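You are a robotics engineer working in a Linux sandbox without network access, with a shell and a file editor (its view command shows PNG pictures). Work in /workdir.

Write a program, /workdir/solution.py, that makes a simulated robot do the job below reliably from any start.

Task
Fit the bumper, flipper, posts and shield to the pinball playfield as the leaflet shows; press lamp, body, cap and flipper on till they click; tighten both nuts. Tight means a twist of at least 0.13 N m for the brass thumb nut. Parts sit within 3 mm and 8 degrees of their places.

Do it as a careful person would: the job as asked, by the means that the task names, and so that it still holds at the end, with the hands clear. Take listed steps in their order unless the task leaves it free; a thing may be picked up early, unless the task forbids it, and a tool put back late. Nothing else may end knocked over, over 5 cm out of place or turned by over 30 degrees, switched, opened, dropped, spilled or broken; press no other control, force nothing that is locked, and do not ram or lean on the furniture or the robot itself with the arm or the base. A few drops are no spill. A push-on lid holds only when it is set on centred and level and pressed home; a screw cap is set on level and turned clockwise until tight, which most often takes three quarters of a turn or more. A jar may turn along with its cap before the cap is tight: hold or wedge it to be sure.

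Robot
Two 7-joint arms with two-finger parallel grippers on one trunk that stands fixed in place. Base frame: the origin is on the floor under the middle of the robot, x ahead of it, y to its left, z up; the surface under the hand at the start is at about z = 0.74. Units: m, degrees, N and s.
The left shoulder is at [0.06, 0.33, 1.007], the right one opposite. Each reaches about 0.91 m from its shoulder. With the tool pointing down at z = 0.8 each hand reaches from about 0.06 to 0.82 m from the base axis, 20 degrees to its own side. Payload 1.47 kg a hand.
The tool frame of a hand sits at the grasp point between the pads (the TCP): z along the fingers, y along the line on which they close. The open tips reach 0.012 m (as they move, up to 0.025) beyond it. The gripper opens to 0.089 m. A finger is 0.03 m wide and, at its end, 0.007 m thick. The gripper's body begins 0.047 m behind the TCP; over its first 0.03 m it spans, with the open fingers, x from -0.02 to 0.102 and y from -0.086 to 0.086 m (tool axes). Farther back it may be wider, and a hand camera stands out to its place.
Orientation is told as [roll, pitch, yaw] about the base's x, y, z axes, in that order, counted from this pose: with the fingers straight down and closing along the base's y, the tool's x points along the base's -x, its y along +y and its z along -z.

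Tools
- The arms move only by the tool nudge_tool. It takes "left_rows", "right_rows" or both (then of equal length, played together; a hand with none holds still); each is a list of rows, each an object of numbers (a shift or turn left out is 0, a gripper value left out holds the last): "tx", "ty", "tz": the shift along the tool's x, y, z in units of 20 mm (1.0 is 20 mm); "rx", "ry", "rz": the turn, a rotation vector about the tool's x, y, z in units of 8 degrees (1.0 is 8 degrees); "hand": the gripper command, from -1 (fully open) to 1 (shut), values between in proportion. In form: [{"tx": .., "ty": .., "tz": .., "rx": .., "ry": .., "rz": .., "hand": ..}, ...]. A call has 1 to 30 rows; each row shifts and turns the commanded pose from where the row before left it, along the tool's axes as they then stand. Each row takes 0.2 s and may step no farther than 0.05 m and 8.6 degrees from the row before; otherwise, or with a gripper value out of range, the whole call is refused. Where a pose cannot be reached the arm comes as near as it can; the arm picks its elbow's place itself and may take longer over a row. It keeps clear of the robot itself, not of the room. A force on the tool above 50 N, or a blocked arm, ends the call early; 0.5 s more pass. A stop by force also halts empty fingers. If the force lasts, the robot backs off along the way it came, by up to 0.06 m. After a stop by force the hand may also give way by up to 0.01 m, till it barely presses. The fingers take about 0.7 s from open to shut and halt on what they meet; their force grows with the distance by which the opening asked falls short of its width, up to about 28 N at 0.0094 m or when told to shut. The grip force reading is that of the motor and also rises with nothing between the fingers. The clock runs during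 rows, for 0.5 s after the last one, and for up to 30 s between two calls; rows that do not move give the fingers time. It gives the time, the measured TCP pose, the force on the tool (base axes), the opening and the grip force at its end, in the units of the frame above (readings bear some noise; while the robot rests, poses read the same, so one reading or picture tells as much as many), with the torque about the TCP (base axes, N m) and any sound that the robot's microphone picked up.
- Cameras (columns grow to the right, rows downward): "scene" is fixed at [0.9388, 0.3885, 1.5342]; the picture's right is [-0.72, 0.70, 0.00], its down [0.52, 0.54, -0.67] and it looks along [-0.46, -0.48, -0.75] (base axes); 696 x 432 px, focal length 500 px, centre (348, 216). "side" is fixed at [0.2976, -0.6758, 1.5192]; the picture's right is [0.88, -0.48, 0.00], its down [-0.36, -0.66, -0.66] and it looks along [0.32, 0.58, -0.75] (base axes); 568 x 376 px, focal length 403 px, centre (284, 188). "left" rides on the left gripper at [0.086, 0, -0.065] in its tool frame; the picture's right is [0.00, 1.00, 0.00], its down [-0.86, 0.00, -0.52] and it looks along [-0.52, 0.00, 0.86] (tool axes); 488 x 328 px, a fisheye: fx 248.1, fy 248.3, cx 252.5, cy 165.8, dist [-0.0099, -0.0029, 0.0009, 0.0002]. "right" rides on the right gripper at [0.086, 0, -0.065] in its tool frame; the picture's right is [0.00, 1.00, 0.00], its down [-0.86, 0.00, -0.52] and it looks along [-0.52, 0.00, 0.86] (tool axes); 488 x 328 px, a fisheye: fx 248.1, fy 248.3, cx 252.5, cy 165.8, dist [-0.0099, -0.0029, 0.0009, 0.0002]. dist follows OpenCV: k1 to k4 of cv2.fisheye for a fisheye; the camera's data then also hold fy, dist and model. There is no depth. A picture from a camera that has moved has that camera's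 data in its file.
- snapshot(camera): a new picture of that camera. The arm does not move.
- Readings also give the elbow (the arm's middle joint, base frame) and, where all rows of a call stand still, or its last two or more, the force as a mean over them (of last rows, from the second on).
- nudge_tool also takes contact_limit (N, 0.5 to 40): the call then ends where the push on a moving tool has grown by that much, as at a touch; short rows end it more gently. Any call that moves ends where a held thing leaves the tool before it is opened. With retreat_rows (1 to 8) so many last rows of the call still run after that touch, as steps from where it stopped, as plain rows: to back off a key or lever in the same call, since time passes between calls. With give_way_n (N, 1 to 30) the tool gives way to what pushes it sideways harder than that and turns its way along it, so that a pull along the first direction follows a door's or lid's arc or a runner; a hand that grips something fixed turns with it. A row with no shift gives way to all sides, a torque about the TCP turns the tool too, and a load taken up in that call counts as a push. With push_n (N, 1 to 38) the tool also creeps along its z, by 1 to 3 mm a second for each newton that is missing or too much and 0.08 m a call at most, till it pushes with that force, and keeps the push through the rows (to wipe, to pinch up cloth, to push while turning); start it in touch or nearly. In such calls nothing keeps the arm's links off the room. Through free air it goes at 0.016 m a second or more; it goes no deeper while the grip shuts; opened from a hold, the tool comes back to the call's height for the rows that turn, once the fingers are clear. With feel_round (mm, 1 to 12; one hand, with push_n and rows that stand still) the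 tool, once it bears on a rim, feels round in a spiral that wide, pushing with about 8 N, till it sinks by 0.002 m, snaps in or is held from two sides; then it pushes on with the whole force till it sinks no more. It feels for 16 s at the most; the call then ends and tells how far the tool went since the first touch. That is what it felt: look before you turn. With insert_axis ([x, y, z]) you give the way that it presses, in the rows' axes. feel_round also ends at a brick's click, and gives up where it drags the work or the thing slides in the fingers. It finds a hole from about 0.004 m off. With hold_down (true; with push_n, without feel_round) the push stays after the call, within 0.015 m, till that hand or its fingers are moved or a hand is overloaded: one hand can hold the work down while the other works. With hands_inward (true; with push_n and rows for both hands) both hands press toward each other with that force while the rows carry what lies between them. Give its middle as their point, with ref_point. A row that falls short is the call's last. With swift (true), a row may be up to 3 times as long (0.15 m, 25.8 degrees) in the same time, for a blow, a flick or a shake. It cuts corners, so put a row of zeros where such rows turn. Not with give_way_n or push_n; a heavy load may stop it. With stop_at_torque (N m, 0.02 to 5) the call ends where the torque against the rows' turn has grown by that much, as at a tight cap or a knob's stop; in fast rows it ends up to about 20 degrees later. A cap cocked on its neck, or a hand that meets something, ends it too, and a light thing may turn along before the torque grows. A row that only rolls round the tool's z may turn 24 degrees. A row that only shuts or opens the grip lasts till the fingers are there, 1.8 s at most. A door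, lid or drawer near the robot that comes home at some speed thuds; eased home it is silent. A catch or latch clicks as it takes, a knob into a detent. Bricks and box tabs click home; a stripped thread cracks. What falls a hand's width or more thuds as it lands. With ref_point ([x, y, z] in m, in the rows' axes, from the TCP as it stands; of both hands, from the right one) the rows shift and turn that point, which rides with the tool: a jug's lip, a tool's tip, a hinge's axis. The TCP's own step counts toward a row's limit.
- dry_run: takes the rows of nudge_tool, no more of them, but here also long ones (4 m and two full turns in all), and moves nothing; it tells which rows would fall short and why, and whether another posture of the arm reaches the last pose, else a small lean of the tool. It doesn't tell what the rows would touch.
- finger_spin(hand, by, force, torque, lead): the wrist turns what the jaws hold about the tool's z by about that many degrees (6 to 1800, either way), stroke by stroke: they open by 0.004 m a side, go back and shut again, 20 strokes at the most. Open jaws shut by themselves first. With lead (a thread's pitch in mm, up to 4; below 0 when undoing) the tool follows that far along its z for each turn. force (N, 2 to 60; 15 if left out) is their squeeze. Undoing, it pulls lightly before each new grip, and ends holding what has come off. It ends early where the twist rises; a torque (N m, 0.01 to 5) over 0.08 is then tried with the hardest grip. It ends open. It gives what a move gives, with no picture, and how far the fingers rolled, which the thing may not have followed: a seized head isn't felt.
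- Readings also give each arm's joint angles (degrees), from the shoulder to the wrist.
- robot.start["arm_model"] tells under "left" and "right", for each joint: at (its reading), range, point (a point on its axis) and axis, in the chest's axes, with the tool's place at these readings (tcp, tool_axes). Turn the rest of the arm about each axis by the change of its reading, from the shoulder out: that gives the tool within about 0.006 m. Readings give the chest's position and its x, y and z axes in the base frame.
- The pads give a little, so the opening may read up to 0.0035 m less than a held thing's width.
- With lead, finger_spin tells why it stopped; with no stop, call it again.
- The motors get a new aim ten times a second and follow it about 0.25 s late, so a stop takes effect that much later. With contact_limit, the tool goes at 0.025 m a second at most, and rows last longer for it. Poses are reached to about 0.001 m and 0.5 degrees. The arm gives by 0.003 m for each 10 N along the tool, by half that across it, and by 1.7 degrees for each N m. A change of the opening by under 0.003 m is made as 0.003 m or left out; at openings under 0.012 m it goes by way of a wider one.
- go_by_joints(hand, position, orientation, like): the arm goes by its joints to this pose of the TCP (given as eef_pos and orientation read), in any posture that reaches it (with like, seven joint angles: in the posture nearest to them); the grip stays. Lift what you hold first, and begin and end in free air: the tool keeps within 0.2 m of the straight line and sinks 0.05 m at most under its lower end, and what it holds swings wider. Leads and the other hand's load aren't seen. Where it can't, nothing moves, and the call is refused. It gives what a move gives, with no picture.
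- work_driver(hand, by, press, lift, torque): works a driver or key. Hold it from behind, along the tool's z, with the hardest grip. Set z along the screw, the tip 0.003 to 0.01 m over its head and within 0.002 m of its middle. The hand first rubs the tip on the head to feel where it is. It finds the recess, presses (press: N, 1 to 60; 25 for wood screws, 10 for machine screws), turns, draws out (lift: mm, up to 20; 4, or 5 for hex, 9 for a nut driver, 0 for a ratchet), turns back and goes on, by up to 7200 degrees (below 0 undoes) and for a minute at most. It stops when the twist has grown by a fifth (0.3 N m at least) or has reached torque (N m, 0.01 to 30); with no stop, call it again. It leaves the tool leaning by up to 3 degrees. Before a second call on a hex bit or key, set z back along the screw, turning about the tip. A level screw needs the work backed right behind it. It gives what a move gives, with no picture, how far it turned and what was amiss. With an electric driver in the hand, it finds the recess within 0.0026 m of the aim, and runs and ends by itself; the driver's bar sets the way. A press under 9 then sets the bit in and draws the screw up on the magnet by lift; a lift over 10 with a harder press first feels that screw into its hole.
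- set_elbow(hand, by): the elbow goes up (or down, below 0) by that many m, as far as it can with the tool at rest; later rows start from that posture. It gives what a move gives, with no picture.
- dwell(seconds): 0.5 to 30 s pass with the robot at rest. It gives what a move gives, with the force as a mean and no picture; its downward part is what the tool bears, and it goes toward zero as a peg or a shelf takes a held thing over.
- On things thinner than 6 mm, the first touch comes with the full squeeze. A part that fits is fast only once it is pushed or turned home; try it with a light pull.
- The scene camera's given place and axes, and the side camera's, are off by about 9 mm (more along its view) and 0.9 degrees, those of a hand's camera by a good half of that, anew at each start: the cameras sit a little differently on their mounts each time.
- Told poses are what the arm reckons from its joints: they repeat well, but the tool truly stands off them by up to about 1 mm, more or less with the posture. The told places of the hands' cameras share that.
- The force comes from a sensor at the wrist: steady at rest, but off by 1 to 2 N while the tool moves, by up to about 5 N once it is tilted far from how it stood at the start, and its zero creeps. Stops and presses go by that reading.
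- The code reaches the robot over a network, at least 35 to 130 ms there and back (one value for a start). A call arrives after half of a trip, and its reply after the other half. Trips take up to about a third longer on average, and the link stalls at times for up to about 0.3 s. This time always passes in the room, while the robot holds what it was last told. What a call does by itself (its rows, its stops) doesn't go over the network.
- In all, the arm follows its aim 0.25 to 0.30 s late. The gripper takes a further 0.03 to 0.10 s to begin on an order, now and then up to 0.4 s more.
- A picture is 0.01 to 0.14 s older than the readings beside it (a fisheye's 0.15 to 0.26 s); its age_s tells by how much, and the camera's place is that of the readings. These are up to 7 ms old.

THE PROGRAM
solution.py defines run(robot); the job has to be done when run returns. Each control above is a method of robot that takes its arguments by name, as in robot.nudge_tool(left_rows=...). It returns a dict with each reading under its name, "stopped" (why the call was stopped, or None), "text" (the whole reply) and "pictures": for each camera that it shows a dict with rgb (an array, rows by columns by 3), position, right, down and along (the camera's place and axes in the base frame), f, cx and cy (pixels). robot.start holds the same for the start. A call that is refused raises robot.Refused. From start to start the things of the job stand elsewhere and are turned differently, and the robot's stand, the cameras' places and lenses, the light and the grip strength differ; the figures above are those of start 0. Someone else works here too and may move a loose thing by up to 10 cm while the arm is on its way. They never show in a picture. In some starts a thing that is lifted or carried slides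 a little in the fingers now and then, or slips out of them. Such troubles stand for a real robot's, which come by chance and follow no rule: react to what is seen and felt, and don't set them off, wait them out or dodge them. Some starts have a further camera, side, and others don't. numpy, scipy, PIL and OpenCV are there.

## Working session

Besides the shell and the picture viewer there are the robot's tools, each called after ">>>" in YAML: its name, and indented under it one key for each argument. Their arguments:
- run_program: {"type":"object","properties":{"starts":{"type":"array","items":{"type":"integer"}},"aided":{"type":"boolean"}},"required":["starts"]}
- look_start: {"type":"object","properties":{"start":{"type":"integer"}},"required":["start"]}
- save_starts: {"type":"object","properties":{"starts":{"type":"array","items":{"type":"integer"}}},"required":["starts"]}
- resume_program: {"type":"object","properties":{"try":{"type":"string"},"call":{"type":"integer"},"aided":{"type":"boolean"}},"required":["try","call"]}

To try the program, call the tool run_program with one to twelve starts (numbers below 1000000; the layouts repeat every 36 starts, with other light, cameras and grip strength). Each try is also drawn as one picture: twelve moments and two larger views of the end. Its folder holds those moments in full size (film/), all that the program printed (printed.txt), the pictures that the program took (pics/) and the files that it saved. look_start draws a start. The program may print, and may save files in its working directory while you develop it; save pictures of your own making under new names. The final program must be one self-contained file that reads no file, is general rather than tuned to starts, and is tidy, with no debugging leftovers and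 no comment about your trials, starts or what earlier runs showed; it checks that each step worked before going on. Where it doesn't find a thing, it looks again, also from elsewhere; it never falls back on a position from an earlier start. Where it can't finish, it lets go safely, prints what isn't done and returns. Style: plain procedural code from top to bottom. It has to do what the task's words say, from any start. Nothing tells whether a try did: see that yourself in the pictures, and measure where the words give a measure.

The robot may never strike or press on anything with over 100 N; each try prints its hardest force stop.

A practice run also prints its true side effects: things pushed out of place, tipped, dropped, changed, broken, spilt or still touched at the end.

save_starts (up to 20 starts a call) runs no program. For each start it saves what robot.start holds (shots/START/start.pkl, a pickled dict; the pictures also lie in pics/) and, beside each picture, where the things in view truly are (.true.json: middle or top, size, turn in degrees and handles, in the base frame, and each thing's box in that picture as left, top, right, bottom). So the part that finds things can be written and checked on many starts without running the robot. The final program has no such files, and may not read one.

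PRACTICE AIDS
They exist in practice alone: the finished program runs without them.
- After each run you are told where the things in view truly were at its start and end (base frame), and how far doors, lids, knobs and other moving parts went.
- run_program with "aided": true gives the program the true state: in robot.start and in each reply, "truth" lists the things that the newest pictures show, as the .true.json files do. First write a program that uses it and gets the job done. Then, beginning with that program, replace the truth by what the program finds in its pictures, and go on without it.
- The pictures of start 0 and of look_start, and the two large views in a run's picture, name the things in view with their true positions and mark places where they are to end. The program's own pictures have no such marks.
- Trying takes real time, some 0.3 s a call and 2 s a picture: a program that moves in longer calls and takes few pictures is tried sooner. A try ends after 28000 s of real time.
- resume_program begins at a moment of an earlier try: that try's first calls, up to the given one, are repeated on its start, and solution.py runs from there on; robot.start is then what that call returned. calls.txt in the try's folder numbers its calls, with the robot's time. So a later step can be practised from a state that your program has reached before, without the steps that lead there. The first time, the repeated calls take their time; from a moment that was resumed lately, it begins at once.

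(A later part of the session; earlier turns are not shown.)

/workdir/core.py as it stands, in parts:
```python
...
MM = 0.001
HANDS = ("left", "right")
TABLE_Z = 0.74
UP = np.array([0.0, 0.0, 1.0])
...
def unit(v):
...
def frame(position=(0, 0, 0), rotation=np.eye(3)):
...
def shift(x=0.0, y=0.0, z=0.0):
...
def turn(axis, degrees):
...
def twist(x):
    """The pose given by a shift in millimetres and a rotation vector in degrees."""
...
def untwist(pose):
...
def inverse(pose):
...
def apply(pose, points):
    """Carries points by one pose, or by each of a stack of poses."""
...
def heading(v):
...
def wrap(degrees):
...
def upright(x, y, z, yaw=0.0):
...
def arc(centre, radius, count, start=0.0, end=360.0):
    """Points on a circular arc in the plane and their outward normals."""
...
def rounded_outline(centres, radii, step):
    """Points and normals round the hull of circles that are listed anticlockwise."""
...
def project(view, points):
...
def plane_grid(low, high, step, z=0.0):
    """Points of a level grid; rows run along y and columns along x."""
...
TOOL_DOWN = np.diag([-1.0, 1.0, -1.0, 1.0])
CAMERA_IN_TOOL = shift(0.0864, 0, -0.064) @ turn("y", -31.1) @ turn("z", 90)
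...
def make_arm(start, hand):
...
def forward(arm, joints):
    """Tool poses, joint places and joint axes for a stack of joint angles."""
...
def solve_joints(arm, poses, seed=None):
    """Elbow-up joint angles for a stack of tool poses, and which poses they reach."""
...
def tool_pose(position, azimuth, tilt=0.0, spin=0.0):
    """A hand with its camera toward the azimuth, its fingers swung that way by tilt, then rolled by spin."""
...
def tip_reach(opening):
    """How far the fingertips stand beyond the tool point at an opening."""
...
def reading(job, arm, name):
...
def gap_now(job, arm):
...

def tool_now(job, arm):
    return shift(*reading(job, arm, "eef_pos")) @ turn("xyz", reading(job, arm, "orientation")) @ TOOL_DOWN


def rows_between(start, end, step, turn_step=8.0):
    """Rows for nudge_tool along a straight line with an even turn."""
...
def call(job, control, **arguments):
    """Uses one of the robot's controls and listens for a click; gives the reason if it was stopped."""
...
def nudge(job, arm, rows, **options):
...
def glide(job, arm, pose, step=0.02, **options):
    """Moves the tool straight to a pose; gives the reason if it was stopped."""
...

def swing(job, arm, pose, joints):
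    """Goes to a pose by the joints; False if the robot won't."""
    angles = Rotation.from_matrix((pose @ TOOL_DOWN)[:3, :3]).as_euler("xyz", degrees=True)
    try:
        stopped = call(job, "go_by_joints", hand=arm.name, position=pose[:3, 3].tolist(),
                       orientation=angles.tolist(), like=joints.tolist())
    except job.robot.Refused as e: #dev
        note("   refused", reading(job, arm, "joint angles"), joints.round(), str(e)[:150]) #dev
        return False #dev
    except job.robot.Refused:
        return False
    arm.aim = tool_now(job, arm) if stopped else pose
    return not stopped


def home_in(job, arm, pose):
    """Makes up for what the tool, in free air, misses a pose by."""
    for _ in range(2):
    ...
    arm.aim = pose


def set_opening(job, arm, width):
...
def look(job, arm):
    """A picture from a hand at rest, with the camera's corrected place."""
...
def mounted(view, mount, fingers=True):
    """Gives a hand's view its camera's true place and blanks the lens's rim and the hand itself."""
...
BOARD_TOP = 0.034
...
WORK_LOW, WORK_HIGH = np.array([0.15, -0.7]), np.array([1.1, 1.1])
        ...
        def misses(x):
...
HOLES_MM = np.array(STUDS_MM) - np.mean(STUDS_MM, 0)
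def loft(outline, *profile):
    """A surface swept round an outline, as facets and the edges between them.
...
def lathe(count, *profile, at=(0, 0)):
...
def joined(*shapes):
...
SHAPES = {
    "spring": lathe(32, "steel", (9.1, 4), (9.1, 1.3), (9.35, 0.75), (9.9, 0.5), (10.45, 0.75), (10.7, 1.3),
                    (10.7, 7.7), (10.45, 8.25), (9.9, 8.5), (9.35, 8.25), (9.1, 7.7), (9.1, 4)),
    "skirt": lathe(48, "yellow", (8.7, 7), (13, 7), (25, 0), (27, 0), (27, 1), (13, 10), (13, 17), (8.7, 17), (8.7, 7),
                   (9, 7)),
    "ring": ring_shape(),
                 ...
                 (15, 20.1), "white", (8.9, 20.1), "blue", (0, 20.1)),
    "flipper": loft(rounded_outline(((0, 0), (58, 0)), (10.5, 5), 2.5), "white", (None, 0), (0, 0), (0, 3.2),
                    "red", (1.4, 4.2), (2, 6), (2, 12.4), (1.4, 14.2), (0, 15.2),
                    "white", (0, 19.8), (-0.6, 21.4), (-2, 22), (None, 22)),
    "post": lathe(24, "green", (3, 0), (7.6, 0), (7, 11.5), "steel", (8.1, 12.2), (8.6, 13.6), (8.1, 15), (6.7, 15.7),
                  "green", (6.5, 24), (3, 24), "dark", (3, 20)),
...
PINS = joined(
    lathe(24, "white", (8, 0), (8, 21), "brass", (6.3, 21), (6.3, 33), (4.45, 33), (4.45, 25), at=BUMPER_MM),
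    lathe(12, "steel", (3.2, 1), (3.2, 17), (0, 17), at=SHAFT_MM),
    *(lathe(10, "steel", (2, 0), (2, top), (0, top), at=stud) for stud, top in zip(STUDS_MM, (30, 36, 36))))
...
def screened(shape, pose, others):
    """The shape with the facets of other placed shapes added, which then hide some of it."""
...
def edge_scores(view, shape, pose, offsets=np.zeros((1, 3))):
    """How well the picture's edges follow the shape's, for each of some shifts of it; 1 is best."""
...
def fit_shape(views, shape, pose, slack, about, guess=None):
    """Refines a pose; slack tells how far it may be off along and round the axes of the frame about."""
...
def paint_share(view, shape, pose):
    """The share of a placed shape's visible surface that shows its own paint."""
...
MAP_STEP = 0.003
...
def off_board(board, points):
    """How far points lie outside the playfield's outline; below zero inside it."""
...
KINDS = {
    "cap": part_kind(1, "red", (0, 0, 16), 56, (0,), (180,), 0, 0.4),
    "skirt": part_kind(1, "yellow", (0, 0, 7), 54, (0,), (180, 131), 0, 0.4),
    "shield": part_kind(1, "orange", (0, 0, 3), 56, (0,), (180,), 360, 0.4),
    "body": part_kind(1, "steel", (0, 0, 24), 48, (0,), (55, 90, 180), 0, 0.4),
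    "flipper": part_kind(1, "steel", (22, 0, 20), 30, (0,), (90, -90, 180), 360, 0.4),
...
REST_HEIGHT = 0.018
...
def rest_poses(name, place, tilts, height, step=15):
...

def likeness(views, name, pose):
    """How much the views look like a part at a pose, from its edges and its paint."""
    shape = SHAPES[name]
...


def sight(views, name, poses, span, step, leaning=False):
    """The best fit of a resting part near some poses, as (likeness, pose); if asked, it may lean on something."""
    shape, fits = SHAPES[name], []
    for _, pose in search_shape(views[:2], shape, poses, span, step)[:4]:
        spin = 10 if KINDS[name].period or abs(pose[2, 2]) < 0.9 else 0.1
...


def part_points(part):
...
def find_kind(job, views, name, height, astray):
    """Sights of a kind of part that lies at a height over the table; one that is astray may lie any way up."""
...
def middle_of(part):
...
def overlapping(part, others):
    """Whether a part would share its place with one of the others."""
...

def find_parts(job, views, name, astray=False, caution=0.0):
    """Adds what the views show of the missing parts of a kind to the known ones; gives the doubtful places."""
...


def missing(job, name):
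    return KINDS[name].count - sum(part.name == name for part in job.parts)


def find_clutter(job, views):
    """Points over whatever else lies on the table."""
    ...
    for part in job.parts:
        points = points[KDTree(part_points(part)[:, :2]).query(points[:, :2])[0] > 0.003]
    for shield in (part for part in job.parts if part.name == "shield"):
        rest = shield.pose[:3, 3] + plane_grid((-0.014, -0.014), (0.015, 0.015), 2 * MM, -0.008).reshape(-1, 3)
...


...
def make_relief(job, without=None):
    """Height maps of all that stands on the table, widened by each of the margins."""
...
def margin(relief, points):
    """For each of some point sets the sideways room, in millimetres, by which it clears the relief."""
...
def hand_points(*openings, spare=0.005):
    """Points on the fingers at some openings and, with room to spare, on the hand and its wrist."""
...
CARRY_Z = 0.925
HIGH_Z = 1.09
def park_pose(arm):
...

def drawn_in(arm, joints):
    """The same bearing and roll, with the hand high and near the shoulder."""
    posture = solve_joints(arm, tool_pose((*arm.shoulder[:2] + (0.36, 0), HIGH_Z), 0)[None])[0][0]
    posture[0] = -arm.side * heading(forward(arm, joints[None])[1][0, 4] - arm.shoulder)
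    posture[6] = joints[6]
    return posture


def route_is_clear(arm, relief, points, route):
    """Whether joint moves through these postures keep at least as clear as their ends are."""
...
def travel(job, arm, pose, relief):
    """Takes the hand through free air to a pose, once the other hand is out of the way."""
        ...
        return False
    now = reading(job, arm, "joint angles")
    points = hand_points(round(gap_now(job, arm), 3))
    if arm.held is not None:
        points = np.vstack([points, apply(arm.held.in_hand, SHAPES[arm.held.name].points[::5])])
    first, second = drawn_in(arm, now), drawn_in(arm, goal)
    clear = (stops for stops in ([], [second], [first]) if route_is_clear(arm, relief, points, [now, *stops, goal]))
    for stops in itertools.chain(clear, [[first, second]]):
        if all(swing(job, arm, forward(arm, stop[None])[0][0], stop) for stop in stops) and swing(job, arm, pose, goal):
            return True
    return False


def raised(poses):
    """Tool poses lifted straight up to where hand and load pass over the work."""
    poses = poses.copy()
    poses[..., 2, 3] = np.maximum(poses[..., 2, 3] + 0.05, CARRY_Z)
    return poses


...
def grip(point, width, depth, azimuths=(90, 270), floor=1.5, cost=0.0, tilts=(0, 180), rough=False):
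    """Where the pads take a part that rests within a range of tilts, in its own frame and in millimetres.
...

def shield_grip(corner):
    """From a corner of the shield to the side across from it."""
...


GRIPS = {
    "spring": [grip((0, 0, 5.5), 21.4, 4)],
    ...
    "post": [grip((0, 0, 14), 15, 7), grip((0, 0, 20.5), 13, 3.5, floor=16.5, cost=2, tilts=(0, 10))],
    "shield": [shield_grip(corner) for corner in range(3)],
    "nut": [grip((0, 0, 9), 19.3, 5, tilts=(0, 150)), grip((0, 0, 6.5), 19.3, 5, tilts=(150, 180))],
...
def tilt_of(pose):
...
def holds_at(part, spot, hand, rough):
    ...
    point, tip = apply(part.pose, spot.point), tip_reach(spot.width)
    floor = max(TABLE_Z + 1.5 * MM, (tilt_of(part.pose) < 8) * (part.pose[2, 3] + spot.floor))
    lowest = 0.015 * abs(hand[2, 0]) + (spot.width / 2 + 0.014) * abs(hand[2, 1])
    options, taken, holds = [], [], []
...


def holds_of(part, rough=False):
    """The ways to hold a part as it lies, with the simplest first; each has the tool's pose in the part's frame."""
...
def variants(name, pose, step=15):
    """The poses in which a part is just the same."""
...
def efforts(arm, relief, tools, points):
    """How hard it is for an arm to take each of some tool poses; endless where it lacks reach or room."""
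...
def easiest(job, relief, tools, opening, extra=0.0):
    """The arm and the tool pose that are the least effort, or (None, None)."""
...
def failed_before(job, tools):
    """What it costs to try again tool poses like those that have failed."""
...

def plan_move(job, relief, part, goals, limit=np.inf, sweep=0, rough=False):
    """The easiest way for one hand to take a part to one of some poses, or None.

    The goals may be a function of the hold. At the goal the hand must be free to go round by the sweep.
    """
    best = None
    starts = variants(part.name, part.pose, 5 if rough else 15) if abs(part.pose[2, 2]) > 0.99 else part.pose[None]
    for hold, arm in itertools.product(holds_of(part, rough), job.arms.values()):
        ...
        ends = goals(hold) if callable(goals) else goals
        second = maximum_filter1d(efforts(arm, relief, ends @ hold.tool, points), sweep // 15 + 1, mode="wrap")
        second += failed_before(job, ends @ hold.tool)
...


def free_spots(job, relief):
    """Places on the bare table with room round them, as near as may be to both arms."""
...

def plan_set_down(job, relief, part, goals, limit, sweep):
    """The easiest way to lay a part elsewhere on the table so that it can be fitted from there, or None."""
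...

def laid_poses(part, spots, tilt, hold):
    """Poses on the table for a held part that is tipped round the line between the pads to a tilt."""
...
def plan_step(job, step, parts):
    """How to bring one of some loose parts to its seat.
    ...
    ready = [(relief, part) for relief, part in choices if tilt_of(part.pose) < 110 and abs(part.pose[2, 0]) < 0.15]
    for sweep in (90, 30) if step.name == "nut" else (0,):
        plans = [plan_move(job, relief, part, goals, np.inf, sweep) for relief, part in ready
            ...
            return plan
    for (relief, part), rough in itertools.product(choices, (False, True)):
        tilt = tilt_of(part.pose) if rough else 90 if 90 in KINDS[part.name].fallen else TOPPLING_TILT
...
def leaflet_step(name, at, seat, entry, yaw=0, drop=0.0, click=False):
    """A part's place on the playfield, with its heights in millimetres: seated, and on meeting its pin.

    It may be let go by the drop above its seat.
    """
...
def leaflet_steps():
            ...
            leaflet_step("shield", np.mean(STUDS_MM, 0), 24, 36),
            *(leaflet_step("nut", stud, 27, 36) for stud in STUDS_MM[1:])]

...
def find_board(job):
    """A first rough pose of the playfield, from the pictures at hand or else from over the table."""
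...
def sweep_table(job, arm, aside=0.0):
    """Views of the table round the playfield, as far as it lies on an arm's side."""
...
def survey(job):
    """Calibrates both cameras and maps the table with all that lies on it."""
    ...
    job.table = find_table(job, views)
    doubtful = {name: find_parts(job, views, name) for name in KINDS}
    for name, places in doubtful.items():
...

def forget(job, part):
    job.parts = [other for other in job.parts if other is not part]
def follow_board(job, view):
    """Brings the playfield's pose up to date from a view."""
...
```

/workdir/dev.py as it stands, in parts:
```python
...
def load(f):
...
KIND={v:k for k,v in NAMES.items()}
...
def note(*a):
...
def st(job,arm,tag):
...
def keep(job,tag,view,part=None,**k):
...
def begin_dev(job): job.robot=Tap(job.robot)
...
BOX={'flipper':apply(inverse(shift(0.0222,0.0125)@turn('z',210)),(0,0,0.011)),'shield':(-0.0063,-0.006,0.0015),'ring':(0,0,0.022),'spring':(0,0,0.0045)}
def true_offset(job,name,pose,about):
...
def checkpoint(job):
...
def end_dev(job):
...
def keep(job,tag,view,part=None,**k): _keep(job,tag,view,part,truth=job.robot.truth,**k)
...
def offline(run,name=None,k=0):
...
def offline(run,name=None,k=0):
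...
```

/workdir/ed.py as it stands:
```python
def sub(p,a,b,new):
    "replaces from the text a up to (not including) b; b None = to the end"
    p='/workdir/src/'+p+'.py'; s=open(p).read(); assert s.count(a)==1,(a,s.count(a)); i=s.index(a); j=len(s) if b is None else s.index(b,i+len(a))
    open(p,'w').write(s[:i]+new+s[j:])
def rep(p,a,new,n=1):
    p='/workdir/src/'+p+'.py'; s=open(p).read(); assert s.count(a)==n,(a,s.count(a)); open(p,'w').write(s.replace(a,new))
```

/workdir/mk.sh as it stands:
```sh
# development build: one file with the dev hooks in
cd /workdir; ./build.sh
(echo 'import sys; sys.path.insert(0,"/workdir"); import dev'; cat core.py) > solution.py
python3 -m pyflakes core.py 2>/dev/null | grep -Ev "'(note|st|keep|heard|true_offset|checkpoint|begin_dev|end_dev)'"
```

```bash
cd /workdir && python3 - <<'E'
from ed import *
# ---- arm
sub('b_arm','def swing(job, arm, pose, joints):','def home_in','''def swing(job, arm, joints, pose=None):
    """Goes to a posture, and if given its exact pose, in hops on which the hand strays little; False if it fails."""
    start = reading(job, arm, "joint angles")
    path = apply(forward(arm, np.linspace(start, joints, 21))[0], [(0, 0, 0), CAMERA_IN_TOOL[:3, 3]])
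    bulge = path - np.linspace(path[0], path[-1], 21)
    hops = max(np.sqrt(np.linalg.norm(bulge[:, 0], axis=1).max() / 0.13), np.sqrt(abs(bulge[..., 2].min()) / 0.02),
               abs(joints - start)[4:6].max() / 60, abs(joints - start)[6] / 125)
    postures = np.linspace(start, joints, int(hops) + 2)[1:]
    poses = forward(arm, postures)[0]
    if pose is not None:
        poses[-1] = pose
    for posture, aim in zip(postures, poses):
        angles = Rotation.from_matrix((aim @ TOOL_DOWN)[:3, :3]).as_euler("xyz", degrees=True)
        try:
            stopped = call(job, "go_by_joints", hand=arm.name, position=aim[:3, 3].tolist(),
                           orientation=angles.tolist(), like=posture.tolist())
        except job.robot.Refused:
            note("   refused", reading(job, arm, "joint angles").round(), posture.round()) #dev
            return False
        if stopped:
            call(job, "dwell", seconds=0.5)
            arm.aim = tool_now(job, arm)
            return False
        if abs(reading(job, arm, "joint angles") - posture).max() > 25: note("   posture", reading(job, arm, "joint angles").round(), posture.round()) #dev
        arm.aim = aim
    return True


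''')
rep('b_arm','''def tool_now(job, arm):''','''def gripping(job, arm):
    """Whether the part that was taken is still between the fingers."""
    return arm.held is not None and gap_now(job, arm) > 0.0015


def tool_now(job, arm):''')
# ---- travel
sub('g_room','def drawn_in(arm, joints):','    posture[0] =','''def drawn_in(arm, joints):
    """The same bearing and roll, with the hand high and near the shoulder; a load stays over the table."""
    reach, height = (0.36, HIGH_Z) if arm.held is None else (0.46, 0.97)
    posture = solve_joints(arm, tool_pose((*arm.shoulder[:2] + (reach, 0), height), 0)[None])[0][0]
''')
sub('g_room','''    now = reading(job, arm, "joint angles")
    points = hand_points(round''','def raised','''    points = hand_points(round(gap_now(job, arm), 3))
    if arm.held is not None:
        points = np.vstack([points, apply(arm.held.in_hand, SHAPES[arm.held.name].points[::5])])
    for simplest in (0, 0, 1, 3):
        if arm.held is not None and not gripping(job, arm):
            break
        now = reading(job, arm, "joint angles")
        first, second = drawn_in(arm, now), drawn_in(arm, goal)
        routes = ([], [second], [first], [first, second])[simplest:]
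        stops = next((stops for stops in routes if route_is_clear(arm, relief, points, [now, *stops, goal])), routes[-1])
        if all(swing(job, arm, stop) for stop in stops) and swing(job, arm, goal, pose):
            return True
    return False


''')
# ---- shapes: the flipper's bore
sub('e_shapes','''    "flipper": loft(''','''    "post": lathe''','''    "flipper": joined(
        loft(rounded_outline(((0, 0), (58, 0)), (10.5, 5), 2.5), "white", (None, 0), (0, 0), (0, 3.2),
             "red", (1.4, 4.2), (2, 6), (2, 12.4), (1.4, 14.2), (0, 15.2),
             "white", (0, 19.8), (-0.6, 21.4), (-2, 22), (None, 22)),
        lathe(14, "dark", (2.9, -0.1), (3.4, -0.1), "white", (3.9, -0.1))),
''')
# ---- finding
sub('f_find','def likeness(views, name, pose):','def sight','''def likeness(views, shape, pose, weight=0.8):
    """How much the views look like a shape at a pose, from its edges and, by a weight, its paint."""
    return np.mean([edge_scores(view, shape, pose)[0] * (1 - weight * (1 - paint_share(view, shape, pose)))
                    for view in views])


''')
rep('f_find','''    shape, fits = SHAPES[name], []
''','''    shape, weight, fits = SHAPES[name], 0.3 if name == "ring" else 0.8, []
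''')
rep('f_find','likeness(views, name, pose)','likeness(views, shape, pose, weight)',2)
sub('f_find','def find_parts(','def missing','''def spot_parts(job, views, name, astray):
    """What may be the missing parts of a kind in some views; each has a score and a doubt from earlier misses."""
    heights = {REST_HEIGHT * (name == "shield"), *(0.0, BOARD_TOP) * astray} if views else ()
    sights = [SimpleNamespace(name=name, pose=pose, score=score)
              for height in heights for score, pose in find_kind(job, views, name, height, astray) if score > 0.07]
    for part in sights:
        part.doubt = 0.12 * sum(np.linalg.norm(miss[:2, 3] - middle_of(part)[:2]) < 0.03 for miss in job.misses)
    return sights


def accept(job, sights, caution=0.0):
    """Adds the sights that are sure enough to the known parts, while any are missing; gives the others, best first."""
    doubtful = []
    for part in sorted(sights, key=lambda part: part.doubt - part.score):
        if not missing(job, part.name) or overlapping(part, job.parts):
            continue
        if part.score > KINDS[part.name].least + (caution and caution + part.doubt):
            job.parts.append(part)
            job.clutter = beside(part, job.clutter, 0.008)
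            note("   found", part.name, round(part.score, 2), middle_of(part), round(tilt_of(part.pose)), true_offset(job, part.name, part.pose, part.pose) if len(job.clutter) else "") #dev
        elif not overlapping(part, doubtful):
            doubtful.append(part)
            if len(doubtful) < 3: note("   doubt", part.name, round(part.score, 2), middle_of(part), round(tilt_of(part.pose))) #dev
    return doubtful


def beside(part, points, distance):
    """Those of some points that lie at least a distance from a part as seen from above."""
    return points[KDTree(part_points(part)[:, :2]).query(points[:, :2])[0] > distance]


''')
rep('f_find','''        points = points[KDTree(part_points(part)[:, :2]).query(points[:, :2])[0] > 0.003]
''','''        points = beside(part, points, 0.003)
''')
# ---- plan
sub('h_plan','def shield_grip(corner):','GRIPS = {','''def shield_grip(corner, floor, cost):
    """From a corner of the shield to the side across from it."""
    first, second = np.delete(HOLES_MM, corner, 0)
    along = unit(second - first)
    across = first + along * ((HOLES_MM[corner] - first) @ along) - HOLES_MM[corner]
    return grip((*HOLES_MM[corner] + across / 2, 4), np.linalg.norm(across) + 19.4, 8.5,
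                (heading(along), heading(-along)), floor, cost)


''')
rep('h_plan','[shield_grip(corner) for corner in range(3)]','[shield_grip(corner, floor, cost) for corner in range(3) for floor, cost in ((-12, 0), (1.5, 2))]')
rep('h_plan','''    floor = max(TABLE_Z + 1.5 * MM, (tilt_of(part.pose) < 8) * (part.pose[2, 3] + spot.floor))
''','''    floor = max(TABLE_Z + 1.5 * MM, part_points(part)[:, 2].min() + (spot.floor if tilt_of(part.pose) < 8 else 1.5 * MM))
''')
rep('h_plan','''def plan_move(job, relief, part, goals, limit=np.inf, sweep=0, rough=False):
    """The easiest way for one hand to take a part to one of some poses, or None.

    The goals may be a function of the hold. At the goal the hand must be free to go round by the sweep.
    """
    best = None
''','''def plan_move(job, relief, part, goals, limit=np.inf, rough=False):
    """The easiest way for one hand to take a part to one of some poses, or None.

    The goals may be a function of the hold. With a nut the hand must be free to go round a little at the goal.
    """
    best = None
    spread = 5 if part.name == "nut" and not callable(goals) else 1
''')
rep('h_plan','sweep // 15 + 1','spread')
sub('h_plan','def plan_set_down','def laid_poses','''def plan_set_down(job, relief, part, goals):
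    """The easiest way to lay a part elsewhere, or anew on its rest, so that it can be fitted from there, or None."""
    stages = []
    stands = [(spot, 0.0) for spot in free_spots(job, relief)]
    if part.name == "shield":
        stands.append((middle_of(part), part.pose[2, 3] - TABLE_Z))
    for spot, height in stands:
        for pose in rest_poses(part.name, spot, KINDS[part.name].tilts[:1], height, 45):
            onward = plan_move(job, relief, SimpleNamespace(name=part.name, pose=pose), goals,
                               min([np.inf] + [cost + 2 for cost, _, level in stages if level == height]))
            stages += [(onward.cost, pose, height)] if onward else []
    best, limit = None, np.inf
    for cost, pose, _ in sorted(stages, key=lambda stage: stage[0]):
        plan = plan_move(job, relief, part, variants(part.name, shift(z=MM) @ pose), limit - cost)
        if plan:
            best, plan.direct, limit = plan, False, cost + plan.cost
    return best


''')
sub('h_plan','''    for sweep in (90, 30)''','''    for (relief, part), rough in''','''    plans = [plan_move(job, relief, part, goals) for relief, part in ready
             if tilt_of(part.pose) < KINDS[part.name].tilts[0] + 20]
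    plan = min(filter(None, plans), key=lambda plan: plan.cost, default=None)
    for relief, part in ready:
        plan = plan or plan_set_down(job, relief, part, goals)
''')
rep('h_plan','leaflet_step("nut", stud, 27, 36)','leaflet_step("nut", stud, 27, 36, drop=5.3)')
rep('h_plan','It may be let go by the drop above its seat.','It may be let go by the drop above its seat; the rest of the way it is pressed or screwed.')
# ---- looking
sub('i_look','''    doubtful = {name: find_parts''','def forget','''    for name, kind in KINDS.items():
        doubtful = accept(job, spot_parts(job, views, name, False), caution=len(kind.tilts) - 1)
        accept(job, look_closer(job, name, [middle_of(part) for part in doubtful], False))
    job.clutter = find_clutter(job, views)


def look_at(job, point):
    """Close views of a point from two sides on which nothing hides it."""
    relief = make_relief(job)
    angles = np.array(list(itertools.product(range(0, 360, 30), (5, 20, 35, 50))))
    tools = np.array([tool_pose(point, *pair) for pair in angles]) @ frame(-apply(CAMERA_IN_TOOL, (0, -0.04, 0.22)))
    rays = unit(apply(tools, CAMERA_IN_TOOL[None, :3, 3]) - point) * np.arange(0.03, 0.2, 0.003)[:, None]
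    extra = angles[:, 1] / 40 + 6 / (1 + margin(relief, point + rays))
    views = []
    for _ in range(2):
        arm, tool = easiest(job, relief, tools, 0.0, extra)
        if arm is not None and travel(job, arm, tool, relief):
            if gap_now(job, arm) > 0.002:
                set_opening(job, arm, 0)
            views.append(look(job, arm))
            keep(job, "close", views[-1]) #dev
            extra = extra + 3 * np.maximum(1 - abs(wrap(angles[:, 0] - heading(tool[:, 0]))) / 120, 0)
            if off_board(job.board, point) < 0:
                follow_board(job, views[-1])
    return views


def look_closer(job, name, places, astray=True):
    """Looks for the missing parts of a kind at some places in turn; gives the sights that stay doubtful."""
    doubtful = []
    for place in places[:3]:
        if missing(job, name):
            doubtful = accept(job, doubtful + spot_parts(job, look_at(job, place), name, astray), caution=0.15)
    return doubtful


def find_again(job, name, places):
    """Looks for missing parts first where they may be and then all over the table."""
    doubtful = look_closer(job, name, places)
    doubtful += look_closer(job, name, [middle_of(part) for part in doubtful[:1]])
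    for aside in (0.0, -0.07):
        if missing(job, name):
            views = []
            for arm in job.arms.values():
                set_opening(job, arm, 0)
                views += sweep_table(job, arm, aside)
            for view in views: keep(job, "again", view) #dev
            likely = accept(job, spot_parts(job, views, name, True), caution=1.0)
            doubtful = accept(job, doubtful + look_closer(job, name, [middle_of(part) for part in likely]))


''')
open('src/i_look.py','a').write('''

def on_seat(job, step, views):
    """Whether some views show a step's part on its pin; the ring may lean in its holes."""
    seat = job.board @ step.seat
    others = [(PINS, job.board)] + [(SHAPES[other.name], other.part.pose) for other in job.steps if other.done]
    pivot = frame(seat[:3, 3]) @ shift(z=0.008) @ frame(rotation=seat[:3, :3])
    score = 0.0
    for height, lean in itertools.product(np.arange(0, 1.2 * step.drop + MM, 1.5 * MM), (0, 7, -7)):
        if views and (lean == 0 or step.name == "ring"):
            pose = shift(z=height) @ pivot @ turn("x", lean) @ inverse(pivot) @ seat
            shape = screened(SHAPES[step.name], pose, others)
            _, pose = fit_shape(views, shape, pose, (0.5, 0.5, 0.5, 1, 1, 1.5), pose)
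            score = max(score, likeness(views, shape, pose))
    note("   seated", round(score, 2), true_offset(job, step.name, seat, seat)) #dev
    return score > (0.06 if step.click else 0.25)
''')
E
cat > src/j_hand.py <<'E'


# ---------------------------------------------------------------- touching and pushing

GRIP_PUSH = 20
MOST_PUSH = 41


def sink_to(job, arm, pose, heights):
    """Comes down over a pose by stages, each of which makes up for the sideways miss of the one before."""
    miss = np.zeros(2)
    for height in heights:
        if not glide(job, arm, shift(*-miss, height) @ pose, step=0.01):
            miss += 0.7 * (tool_now(job, arm) - pose)[:2, 3]
    return shift(*-miss) @ pose


def touch_down(job, arm, z):
    """Lowers the tool slowly toward a height; gives the reason if it was stopped."""
    return glide(job, arm, shift(z=z - arm.aim[2, 3]) @ arm.aim, 0.002, contact_limit=3)


def lift_to(job, arm, z):
    """Raises the tool to a height, also if what it holds slips on the way."""
    for _ in range(3):
        if z > arm.aim[2, 3] + MM:
            glide(job, arm, shift(z=z - arm.aim[2, 3]) @ arm.aim)


def compliance(job, arm):
    """How far the tool gives way for each newton on it, by its own spring and by those of the joints."""
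    (tool,), (places,), (axes,) = forward(arm, reading(job, arm, "joint angles")[None])
    levers = np.cross(axes, tool[:3, 3] - places)
    return (levers.T @ levers + 0.15 * (np.eye(3) + np.outer(tool[:3, 2], tool[:3, 2]))) * MM


def bear_down(job, arm, rest, push, over=None):
    """One step toward pushing straight down with a force, if asked over a place; gives the push.

    The rest is the force that is read in free air.
    """
    change = 0.9 * compliance(job, arm) @ (reading(job, arm, "force") - rest - push * UP)
    if over is not None:
        change[:2] += 0.7 * (over - reading(job, arm, "eef_pos")[:2])
    glide(job, arm, frame(change) @ arm.aim, 0.002)
    return (reading(job, arm, "force") - rest)[2]


def press(job, arm, over, most):
    """Pushes down over a place, ever harder and at last with a small circling, until there is a click.

    False if nothing clicked or stood against the push.
    """
    start, rest, pushes = tool_now(job, arm), reading(job, arm, "force"), [0.0]
    eased = arm.aim
    circling = list(arc((0, 0), 2 * MM, 6)[0]) * (most == MOST_PUSH)
    for aside in [0.0] * int(most / 4 + 1) + circling:
        if job.clicked or np.linalg.norm((tool_now(job, arm) - start)[:3, 3]) > 4.5 * MM:
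            break
        pushes.append(bear_down(job, arm, rest, min(pushes[-1] + 5, most), over + aside))
        st(job, arm, "push") #dev
    note("   pressed", round(max(pushes)), job.clicked) #dev
    glide(job, arm, eased, 0.003)
    st(job, arm, "eased") #dev
    return job.clicked or max(pushes) > 6


# ---------------------------------------------------------------- taking and setting down

def holding(job, arm):
    """Whether the part that was taken fills the fingers as it should."""
    return gripping(job, arm) and abs(gap_now(job, arm) - arm.held.hold.width) < 0.004


def take(job, plan):
    """Picks a part up as planned; False if it isn't there or doesn't stay in the fingers as it should."""
    arm, part, hold = plan.arm, plan.part, plan.hold
    above = raised(plan.start @ hold.tool)
    set_opening(job, arm, hold.opening)
    if not travel(job, arm, above, plan.relief):
        return False
    glide(job, arm, shift(z=0.045) @ plan.start @ hold.tool)
    view = look(job, arm)
    score, part.pose = sight([view], part.name, [plan.start], 0.008, 0.001)
    note("   resight", round(score, 2), untwist(inverse(plan.start) @ part.pose).round(1)) #dev
    keep(job, "pre", view, part) #dev
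    if score > KINDS[part.name].least + (-0.1 if hold.rough or job.misses else 0.1):
        thin = np.ptp(part_points(part)[:, 2]) < 6 * MM
        tool = shift(z=-1.2 * MM * thin) @ part.pose @ hold.tool
        glide(job, arm, sink_to(job, arm, tool, (0.03,)), 0.004, contact_limit=5)
        if job.state["stopped"]: st(job, arm, "down") #dev
        set_opening(job, arm, 0)
        part.hold, part.in_hand, part.down = hold, inverse(tool_now(job, arm)) @ part.pose, -arm.aim[2, :3]
        part.in_hand[1, 3] -= apply(part.in_hand, hold.point)[1]
        arm.held = part
        if not (gripping(job, arm) if hold.rough else holding(job, arm)):
            st(job, arm, "grip") #dev
            let_go(job, arm)
    lift_to(job, arm, above[2, 3])
    return holding(job, arm)


def let_go(job, arm):
    if gripping(job, arm):
        set_opening(job, arm, gap_now(job, arm) + arm.held.hold.opening - arm.held.hold.width)
    arm.held = None


def set_down(job, plan, pose):
    """Lowers the held part toward a pose on the table until it touches."""
    arm, tool = plan.arm, pose @ plan.hold.tool
    lift_to(job, arm, CARRY_Z)
    if travel(job, arm, raised(tool), plan.relief):
        glide(job, arm, shift(z=0.04) @ tool)
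    for _ in range(2):
        if gripping(job, arm):
            touch_down(job, arm, tool[2, 3] - 0.008)
    st(job, arm, "set down") #dev


def see_in_hand(job, arm, view, disturbed):
    """Finds how the held part sits in the fingers and gives the fit's score.

    It may have slid down between them or have turned, the more likely so if it has touched something.
    """
    part, shape = arm.held, SHAPES[arm.held.name]
    mounted(view, arm.mount, fingers=False)
    pose = view.tool @ part.in_hand
    about = upright(*apply(pose, part.hold.point), heading(view.tool[:, 1]) + 90)
    long = KINDS[part.name].period > 0
    turns = itertools.product((0,), (0, 4, -4, 8, -8, 12, -12), (0, 3, -3)) if long else [(0, 0, 0)]
    slides = np.vstack([(0, 0, 0), np.outer(np.arange(1.5, 9, 0.5), -UP),
                        np.outer(np.arange(1.5, 4, 0.5), view.tool[:3, :3] @ part.down)]) * MM
    lengths = np.linalg.norm(slides, axis=1) / MM
    guesses = []
    for angles in turns:
        guess = about @ twist((0, 0, 0, *angles)) @ inverse(about) @ pose
        doubts = 0.04 * (lengths > 0) + 0.01 * lengths + (0.004 if disturbed else 0.012) * np.linalg.norm(angles)
        scores = edge_scores(view, shape, guess, slides) - doubts
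        guesses.append((scores.max(), doubts[scores.argmax()], frame(slides[scores.argmax()]), guess))
    slack = (1, 0.6, 0.4, 1, 2, 2) if long else (0.5, 0.3, 0.3, 0.3, 0.5, 0.3)
    fits = [(doubt, *fit_shape([view], shape, slide @ guess, slack, slide @ about))
            for _, doubt, slide, guess in guesses[:1] + sorted(guesses[1:], key=lambda guess: -guess[0])[:3]]
    _, score, fitted = max(fits, key=lambda fit: fit[1] - fit[0])
    note("   inhand", round(score, 2), untwist(inverse(about) @ fitted @ inverse(pose) @ about).round(1), true_offset(job, part.name, pose, about)) #dev
    part.pose, part.in_hand = fitted, inverse(view.tool) @ fitted
    keep(job, "hov", view, part, nominal=pose, about=about) #dev
    return score


def feel_way(job, arm, rest):
    """Frees a held part that has caught on its pin: by a light push, or else by feeling round."""
    caught = tool_now(job, arm)[2, 3]
    for push in (4, 6):
        bear_down(job, arm, rest, push)
    st(job, arm, "shove") #dev
    if tool_now(job, arm)[2, 3] > caught - 2 * MM and not job.clicked:
        nudge(job, arm, [{}] * 3, push_n=6, feel_round=3, insert_axis=(-UP @ arm.aim[:3, :3]).tolist())
        st(job, arm, "feel") #dev
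    for _ in range(5):
        if np.linalg.norm(reading(job, arm, "force") - rest) > 1.2:
            bear_down(job, arm, rest, 0.3)
    arm.aim = tool_now(job, arm)


def thread_on(job, arm, step, tool):
    """Lowers the held part along its pin toward the tool pose at its seat; False if it stays caught."""
    sink_to(job, arm, tool, step.rise + np.array((0.007, 0.003)))
    enough = step.drop + np.clip((step.rise - step.drop) / 3, 1.6 * MM, 3 * MM)
    rest = reading(job, arm, "force")
    for felt in range(3):
        if felt:
            feel_way(job, arm, rest)
        touch_down(job, arm, tool[2, 3] + max(step.drop - 0.001, 0) - 0.002)
        st(job, arm, "touch") #dev
        left = (tool_now(job, arm) - tool)[:3, 3]
        if job.clicked or not holding(job, arm) or left[2] < enough:
            return job.clicked or holding(job, arm) and np.linalg.norm(left[:2]) < 4.5 * MM
    return False


def set_on(job, plan, step):
    """Brings the held part over its pin, threads it on and presses it if it has to click; False if it isn't on."""
    arm, part = plan.arm, plan.part
    seat = shift(z=-step.drop) @ inverse(job.board) @ plan.goal
    if not travel(job, arm, raised(plan.goal @ plan.hold.tool), plan.relief):
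        return False
    for attempt in range(3):
        hover = shift(z=max(step.rise + 0.01, 0.025)) @ job.board @ seat @ inverse(part.in_hand)
        glide(job, arm, hover)
        view = look(job, arm)
        if not follow_board(job, view) or not holding(job, arm):
            return False
        score = see_in_hand(job, arm, view, attempt > 0)
        if score < 0.8 * KINDS[part.name].least:
            return False
        on = thread_on(job, arm, step, job.board @ seat @ inverse(part.in_hand))
        if on and step.click:
            on = press(job, arm, tool_now(job, arm)[:2, 3], GRIP_PUSH)
        elif on and KINDS[part.name].period:
            on = see_in_hand(job, arm, look(job, arm), True) > 0.5 * score and tilt_of(part.pose) < 10
        if on or not gripping(job, arm):
            return on
        lift_to(job, arm, hover[2, 3])
    return False


# ---------------------------------------------------------------- pressing home and tightening

NUT_PITCH = 0.85 * MM
NUT_TORQUES = (0.08, 0.2, 0.3, 0.3)


def come_over(job, arm, tool, opening):
    """Brings the empty hand over a tool pose at the playfield; gives that pose after a fresh look, or None."""
    local = inverse(job.board) @ tool
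    if not travel(job, arm, raised(tool), make_relief(job)):
        return None
    set_opening(job, arm, opening)
    glide(job, arm, shift(z=0.03) @ tool)
    follow_board(job, look(job, arm))
    return job.board @ local


def press_home(job, step):
    """Presses a part on its pin with the fingertips till it clicks; False if they don't find it there."""
    opening = 0.036 if step.name == "body" else 0.0
    top = apply(step.part.pose, (0, 0, SHAPES[step.name].points[:, 2].max() + MM))
    angles = np.array(list(itertools.product(range(0, 360, 15), (0, 12, 24, 36))))
    tools = np.array([tool_pose(top, azimuth, tilt) @ shift(0.0145 * (tilt > 0), 0, -tip_reach(opening))
                      for azimuth, tilt in angles])
    arm, tool = easiest(job, make_relief(job, step.part), shift(z=0.005) @ tools, opening,
                        angles[:, 1] / 6 + failed_before(job, tools) / 3)
    tool = arm and come_over(job, arm, shift(z=-0.005) @ tool, opening)
    if tool is None:
        return False
    job.misses.append(tool)
    sink_to(job, arm, tool, (0.014, 0.009))
    there = touch_down(job, arm, tool[2, 3] - 0.005) and tool_now(job, arm)[2, 3] - tool[2, 3] < 0.003
    st(job, arm, "top") #dev
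    if there:
        press(job, arm, tool[:2, 3], MOST_PUSH)
    lift_to(job, arm, CARRY_Z)
    step.done = job.clicked
    return there or job.clicked


def screwed(pose, axis, angle, depth=0.0):
    """A pose turned clockwise round an upright axis and lowered."""
    return frame(axis) @ upright(0, 0, -depth, -angle) @ frame(-axis) @ pose


def screw(job, arm, axis, angle, depth, pace, **options):
    """Turns the hand clockwise round an upright axis, by a pace a row, while it sinks; gives the angle that it went."""
    count = min(int(abs(angle) / pace - 1e-6) + 1, 30)
    row = rows_between(arm.aim, screwed(arm.aim, axis, angle / count, depth / count), 1, 90)
    aim = screwed(arm.aim, axis, angle, depth)
    arm.aim = tool_now(job, arm) if nudge(job, arm, row * count, swift=bool(abs(angle) / count > 8.5), **options) else aim
    return angle - (heading(arm.aim[:, 1]) - heading(aim[:, 1]) + 60) % 360 + 60


def plan_strokes(job, nut):
    """The arm, the hold, the first tool pose and the angle for long and upright strokes on a nut, or None."""
    relief, best = make_relief(job, nut), None
    for hold, arm in itertools.product(holds_of(nut), job.arms.values()):
        least = hold.cost + (180 - tilt_of(hold.tool)) / 5
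        if best and least + 1.5 > best.cost:
            continue
        tools = np.array([screwed(nut.pose @ hold.tool, nut.pose[:3, 3], yaw) for yaw in range(0, 360, 8)])
        costs = efforts(arm, relief, tools, hand_points(hold.width, hold.opening))
        for count in (30, 24, 18, 12, 8, 4):
            worst = least + 40 / count + maximum_filter1d(costs, count + 1, mode="wrap") / 2
            if worst.min() < (best.cost if best else np.inf):
                best = SimpleNamespace(cost=worst.min(), arm=arm, hold=hold, tool=tools[worst.argmin() - count // 2],
                                       angle=8 * count)
    return best


def tighten(job, step):
    """Runs a nut down its stud stroke by stroke and twists it tight; False if the fingers don't find it there."""
    plan = plan_strokes(job, step.part)
    run = step.drop - 0.7 * MM
    top = plan and come_over(job, plan.arm, shift(z=run) @ plan.tool, plan.hold.opening)
    if top is None:
        return False
    arm, axis = plan.arm, step.part.pose[:3, 3]
    pace = 80 / max(180 - tilt_of(top), 4)
    note("   strokes", arm.name, plan.angle, round(180 - tilt_of(top)), plan.hold.opening) #dev
    depth = reached = 0.0
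    torques, there = list(NUT_TORQUES), True
    glide(job, arm, top, 0.004, contact_limit=5)
    while there and torques and depth < 1.5 * step.drop:
        home_in(job, arm, screwed(top, axis, 0, min(depth, run)))
        set_opening(job, arm, 0)
        there = abs(gap_now(job, arm) - plan.hold.width) < 0.003
        if reached:
            stroke = screw(job, arm, axis, min(plan.angle, 45), 0.0, min(pace, 3), stop_at_torque=torques[0])
        else:
            sink = plan.angle / 360 * NUT_PITCH
            stroke = screw(job, arm, axis, plan.angle, sink * (depth < step.drop),
                           pace if depth + sink < 0.8 * step.drop else min(pace, 8), stop_at_torque=torques[0])
            depth += max(stroke, min(plan.angle, 60)) / 360 * NUT_PITCH
        st(job, arm, f"stroke {depth / NUT_PITCH:.2f} {stroke:.0f} {torques[0]}") #dev
        if job.state["stopped"] and depth > 0.6 * step.drop:
            reached = torques.pop(0)
        elif reached >= NUT_TORQUES[1]:
            torques.pop(0)
        else:
            reached, torques = 0.0, list(NUT_TORQUES)
        set_opening(job, arm, plan.hold.opening)
        if torques:
            screw(job, arm, axis, -stroke, 0.0, min(2 * pace, 20))
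    note(f"   tight {reached} turns {depth / NUT_PITCH:.2f}") #dev
    lift_to(job, arm, CARRY_Z)
    step.done = there and reached >= NUT_TORQUES[1]
    return there
E
cat > src/k_run.py <<'E'


# ---------------------------------------------------------------- the job

GOES = 10


def loose_parts(job, name):
    return [part for part in job.parts if part.name == name and all(part is not step.part for step in job.steps)]


def move_part(job, step, plan):
    """Takes a part to its pin or to a better place on the table, and then sees where it has got to."""
    arm, part = plan.arm, plan.part
    taken = take(job, plan)
    placed = taken and plan.direct and set_on(job, plan, step)
    if not placed and (plan.direct or not gripping(job, arm)):
        note("   MISS", taken, gap_now(job, arm)) #dev
        job.misses.append((plan.goal if holding(job, arm) else plan.start) @ plan.hold.tool)
    if placed and step.name == "nut":
        screw(job, arm, (job.board @ step.seat)[:3, 3], 30, 1.5 * MM, 3)
    if not placed and gripping(job, arm):
        set_down(job, plan, plan.start if plan.direct else plan.goal)
    let_go(job, arm)
    forget(job, part)
    place = apply(arm.aim, (0, 0, 0.02))
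    lift_to(job, arm, min(arm.aim[2, 3] + 0.05, CARRY_Z))
    views = [look(job, arm)] if placed else []
    seated = placed and follow_board(job, views[0]) and on_seat(job, step, views) or job.clicked
    if placed: keep(job, "post", views[0], part) #dev
    lift_to(job, arm, CARRY_Z)
    part.pose = job.board @ step.seat
    if taken and not seated and np.linalg.norm((place - middle_of(part))[:2]) < 0.05:
        seated = on_seat(job, step, look_at(job, middle_of(part)))
    if seated:
        job.parts.append(part)
        step.part, step.done = part, job.clicked or not step.drop
    else:
        find_again(job, step.name, [np.r_[place[:2], TABLE_Z + 0.02]])


def carry_out(job, step):
    """Does one step of the leaflet, starting anew from what is seen when a go fails; False if it can't be done."""
    job.clicked, job.misses = False, []
    if not loose_parts(job, step.name):
        find_again(job, step.name, [])
    for _ in range(GOES):
        parts = loose_parts(job, step.name)
        if step.done or not (step.part or parts):
            break
        if step.part:
            lost = [] if (press_home if step.click else tighten)(job, step) else [step.part]
        else:
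            plan = plan_step(job, step, parts)
            note_plan(job, step, plan) #dev
            lost = [] if plan else parts
            if plan:
                move_part(job, step, plan)
        for part in lost:
            step.part = None
            forget(job, part)
            find_again(job, step.name, [middle_of(part)])
    return step.done


def run(robot):
    arms = {hand: make_arm(robot.start, hand) for hand in HANDS}
    job = SimpleNamespace(robot=robot, state=robot.start, settled=False, clicked=False, arms=arms, steps=leaflet_steps(),
                          board=None, parts=[], misses=[], leaflets=[], clutter=np.zeros((0, 3)),
                          table=np.ones(plane_grid(WORK_LOW, WORK_HIGH, MAP_STEP).shape[:2], np.uint8))
    begin_dev(job) #dev
    for arm in arms.values():
        arm.aim = tool_now(job, arm)
    if find_board(job):
        survey(job)
        for step in job.steps:
            checkpoint(job) #dev
            if not carry_out(job, step):
                note("FAILED", step.name); continue #dev
                break
        for arm in arms.values():
            travel(job, arm, park_pose(arm), make_relief(job))
    undone = [step.name for step in job.steps if not step.done]
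    print("Not done: " + ", ".join(undone) if undone else "All parts are fitted.")
    end_dev(job) #dev
E
cat >> dev.py <<'E'
def desc(pl):
    if pl is None: return 'NO PLAN'
    f=lambda a:f"az{heading(a[:,0]):.0f} t{np.degrees(np.arcsin(a[2,0])):.0f} r{np.degrees(np.arcsin(a[2,1])):.0f}".replace(' r0','').replace(' r-0','')
    return f"{pl.arm.name} {'direct' if pl.direct else 'STAGE rough' if pl.hold.rough else 'STAGE'} c{pl.cost:.1f} w{pl.hold.width*1e3:.0f}/{pl.hold.opening*1e3:.0f} {f(pl.start@pl.hold.tool)} > {f(pl.goal@pl.hold.tool)} tilt {tilt_of(pl.start):.0f}>{tilt_of(pl.goal):.0f}"
def note_plan(job,step,plan):
    note(step.name,desc(plan),'t',job.state['clock'],'n',job.robot.n)
    if job.misses or plan is None or not plan.direct: pickle.dump({k:v for k,v in vars(job).items() if k not in('robot','state')},open(f'mid_{job.robot.n:03}.pk','wb'))
builtins.note_plan=note_plan
E
sed -i "s/'(note|st/'(note_plan|note|st/" mk.sh; sh mk.sh; grep -n "guess=None\|guess is None" core.py; python3 t41.py 018_start4:shield 020_start14:ring 020_start16:nut 020_start17:lamp
```

```text
731:def fit_shape(views, shape, pose, slack, about, guess=None):
734:    x = np.zeros(6) if guess is None else untwist(inverse(about) @ guess @ inverse(local)).round(3)
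018_start4:shield stage r c2.9 w56/70 skew42 az55 t29 r0 -> az3 t29 r-0 tilt 0 25s
020_start14:ring stage r c5.1 w74/88 skew0 az72 t45 r0 -> az45 t23 r0 tilt 57 5s
020_start16:nut direct r c4.0 w19/33 skew-0 az60 t28 r0 -> az28 t29 r0 tilt 0 1s
020_start17:lamp stage l c7.0 w13/27 skew0 az-74 t28 r0 -> az0 t28 r0 tilt 90 7s
```

```bash
cd /workdir && python3 - <<'E'
from ed import *
rep('e_shapes','slack, about, guess=None):','slack, about):')
rep('e_shapes','np.zeros(6) if guess is None else untwist(inverse(about) @ guess @ inverse(local)).round(3)','np.zeros(6)')
rep('i_look','''    for name, kind in KINDS.items():
        doubtful = accept(job, spot_parts(job, views, name, False), caution=len(kind.tilts) - 1)''','''    for name in KINDS:
        doubtful = accept(job, spot_parts(job, views, name, False), caution=1.0 if name == "ring" else 0.0)''')
sub('f_find','def beside(','def missing','''def beside(part, points, distance):
    """Those of some points that lie below a part or, as seen from above, at least a distance from it."""
    own = part_points(part)
    return points[(KDTree(own[:, :2]).query(points[:, :2])[0] > distance) | (points[:, 2] < own[:, 2].min() - 0.004)]


''')
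E
sh mk.sh; cat > t49.py <<'E'
from dev import *
import builtins; builtins.note=lambda *a:None
# every loose part that lies near the middle of a pair of close views
for d in sys.argv[1:]:
    fs=sorted(glob.glob(f'{d}/*_close.pkl')); job,_=offline(d[5:]); all_parts=job.parts; done=set()
    for a,b in zip(fs[::2],fs[1::2]):
        vs=[load(a),load(b)]; job.board=vs[0].board
        for t in vs[1].truth:
            n=KIND.get(t['name']); c=np.array(t['centre']); key=(n,*np.round(c,2))
            if n is None or key in done or max(np.linalg.norm(project(v,c)-(250,130)) for v in vs)>110 or c[2]>0.78 and t['tilt']<10: continue
            done.add(key)
            job.parts=[p for p in all_parts if np.linalg.norm(middle_of(p)-c)>0.02 and (p.name!=n or KINDS[n].count>1) and any(KIND.get(u['name'])==p.name and np.linalg.norm(middle_of(p)-u['centre'])<0.025 for u in vs[0].truth+vs[1].truth)]
            t0=time.time(); S=sorted(spot_parts(job,vs,n,True),key=lambda p:-p.score)
            e=[np.linalg.norm(apply(p.pose,BOX.get(n,(0,0,SHAPES[n].points[:,2].max()/2)))-c)*1e3 for p in S]
            bad=not S or e[0]>6 or abs(tilt_of(S[0].pose)-t['tilt'])>10
            print('BAD' if bad else 'ok',d[5:],os.path.basename(a)[:3],n,t['tilt'],*[f'{p.score:.2f}/{x:.0f}mm/{tilt_of(p.pose):.0f}' for p,x in zip(S[:2],e)],f'{time.time()-t0:.0f}s',flush=True)
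E
(timeout 550 python3 t49.py runs/020_start2[5431] runs/020_start1[4-9] > v/a.txt & timeout 550 python3 t49.py runs/018_* > v/b.txt; wait); cat v/a.txt v/b.txt | grep -c ok; cat v/a.txt v/b.txt | grep BAD; cat v/a.txt v/b.txt | grep ^ok | sort -k4,4 -k6,6 | awk 'c[$4]++<3'
```

```text
35
BAD 018_start11 048 post 0 0.54/4mm/14 1s
BAD 018_start4 022 spring 0 0.57/131mm/90 0.44/183mm/0 4s
BAD 018_start5 027 ring 57 0.46/167mm/37 0.46/167mm/37 43s
BAD 018_start6 022 spring 0 0.54/404mm/90 0.35/202mm/90 2s
BAD 018_start6 030 ring 57 0.40/162mm/56 0.39/162mm/58 39s
ok 020_start24 030 body 0 0.82/1mm/0 11s
ok 020_start21 045 body 0 0.83/1mm/0 0.42/172mm/55 43s
ok 020_start21 063 body 0 0.83/1mm/0 0.42/185mm/90 29s
ok 018_start6 030 cap 0 0.88/0mm/0 3s
ok 018_start4 042 cap 0 0.91/1mm/0 0.14/387mm/0 5s
ok 020_start25 053 flipper 90 0.70/0mm/92 0.22/414mm/90 77s
ok 018_start4 027 lamp 90 0.58/1mm/90 0.19/386mm/90 1s
ok 018_start11 084 nut 0 0.63/1mm/0 0.35/359mm/0 1s
ok 020_start25 170 nut 0 0.73/1mm/0 0.30/244mm/90 3s
ok 020_start25 176 nut 0 0.74/1mm/0 0.37/259mm/22 4s
ok 018_start6 022 post 0 0.61/0mm/0 0.09/184mm/90 1s
ok 020_start21 081 post 0 0.63/0mm/0 0.44/202mm/0 2s
ok 020_start25 053 post 0 0.73/1mm/0 0s
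ok 018_start4 027 ring 57 0.34/1mm/57 0.33/1mm/57 58s
ok 020_start23 027 ring 57 0.36/2mm/57 0.36/2mm/57 52s
ok 018_start1 027 ring 57 0.39/1mm/57 0.38/143mm/35 52s
ok 020_start25 111 shield 6 0.70/2mm/0 0.49/6mm/166 96s
ok 018_start11 069 shield 0 0.80/1mm/0 0.56/4mm/171 57s
ok 018_start11 066 shield 0 0.81/1mm/0 0.57/5mm/172 58s
ok 020_start24 025 skirt 0 0.91/1mm/0 0.24/118mm/131 9s
```

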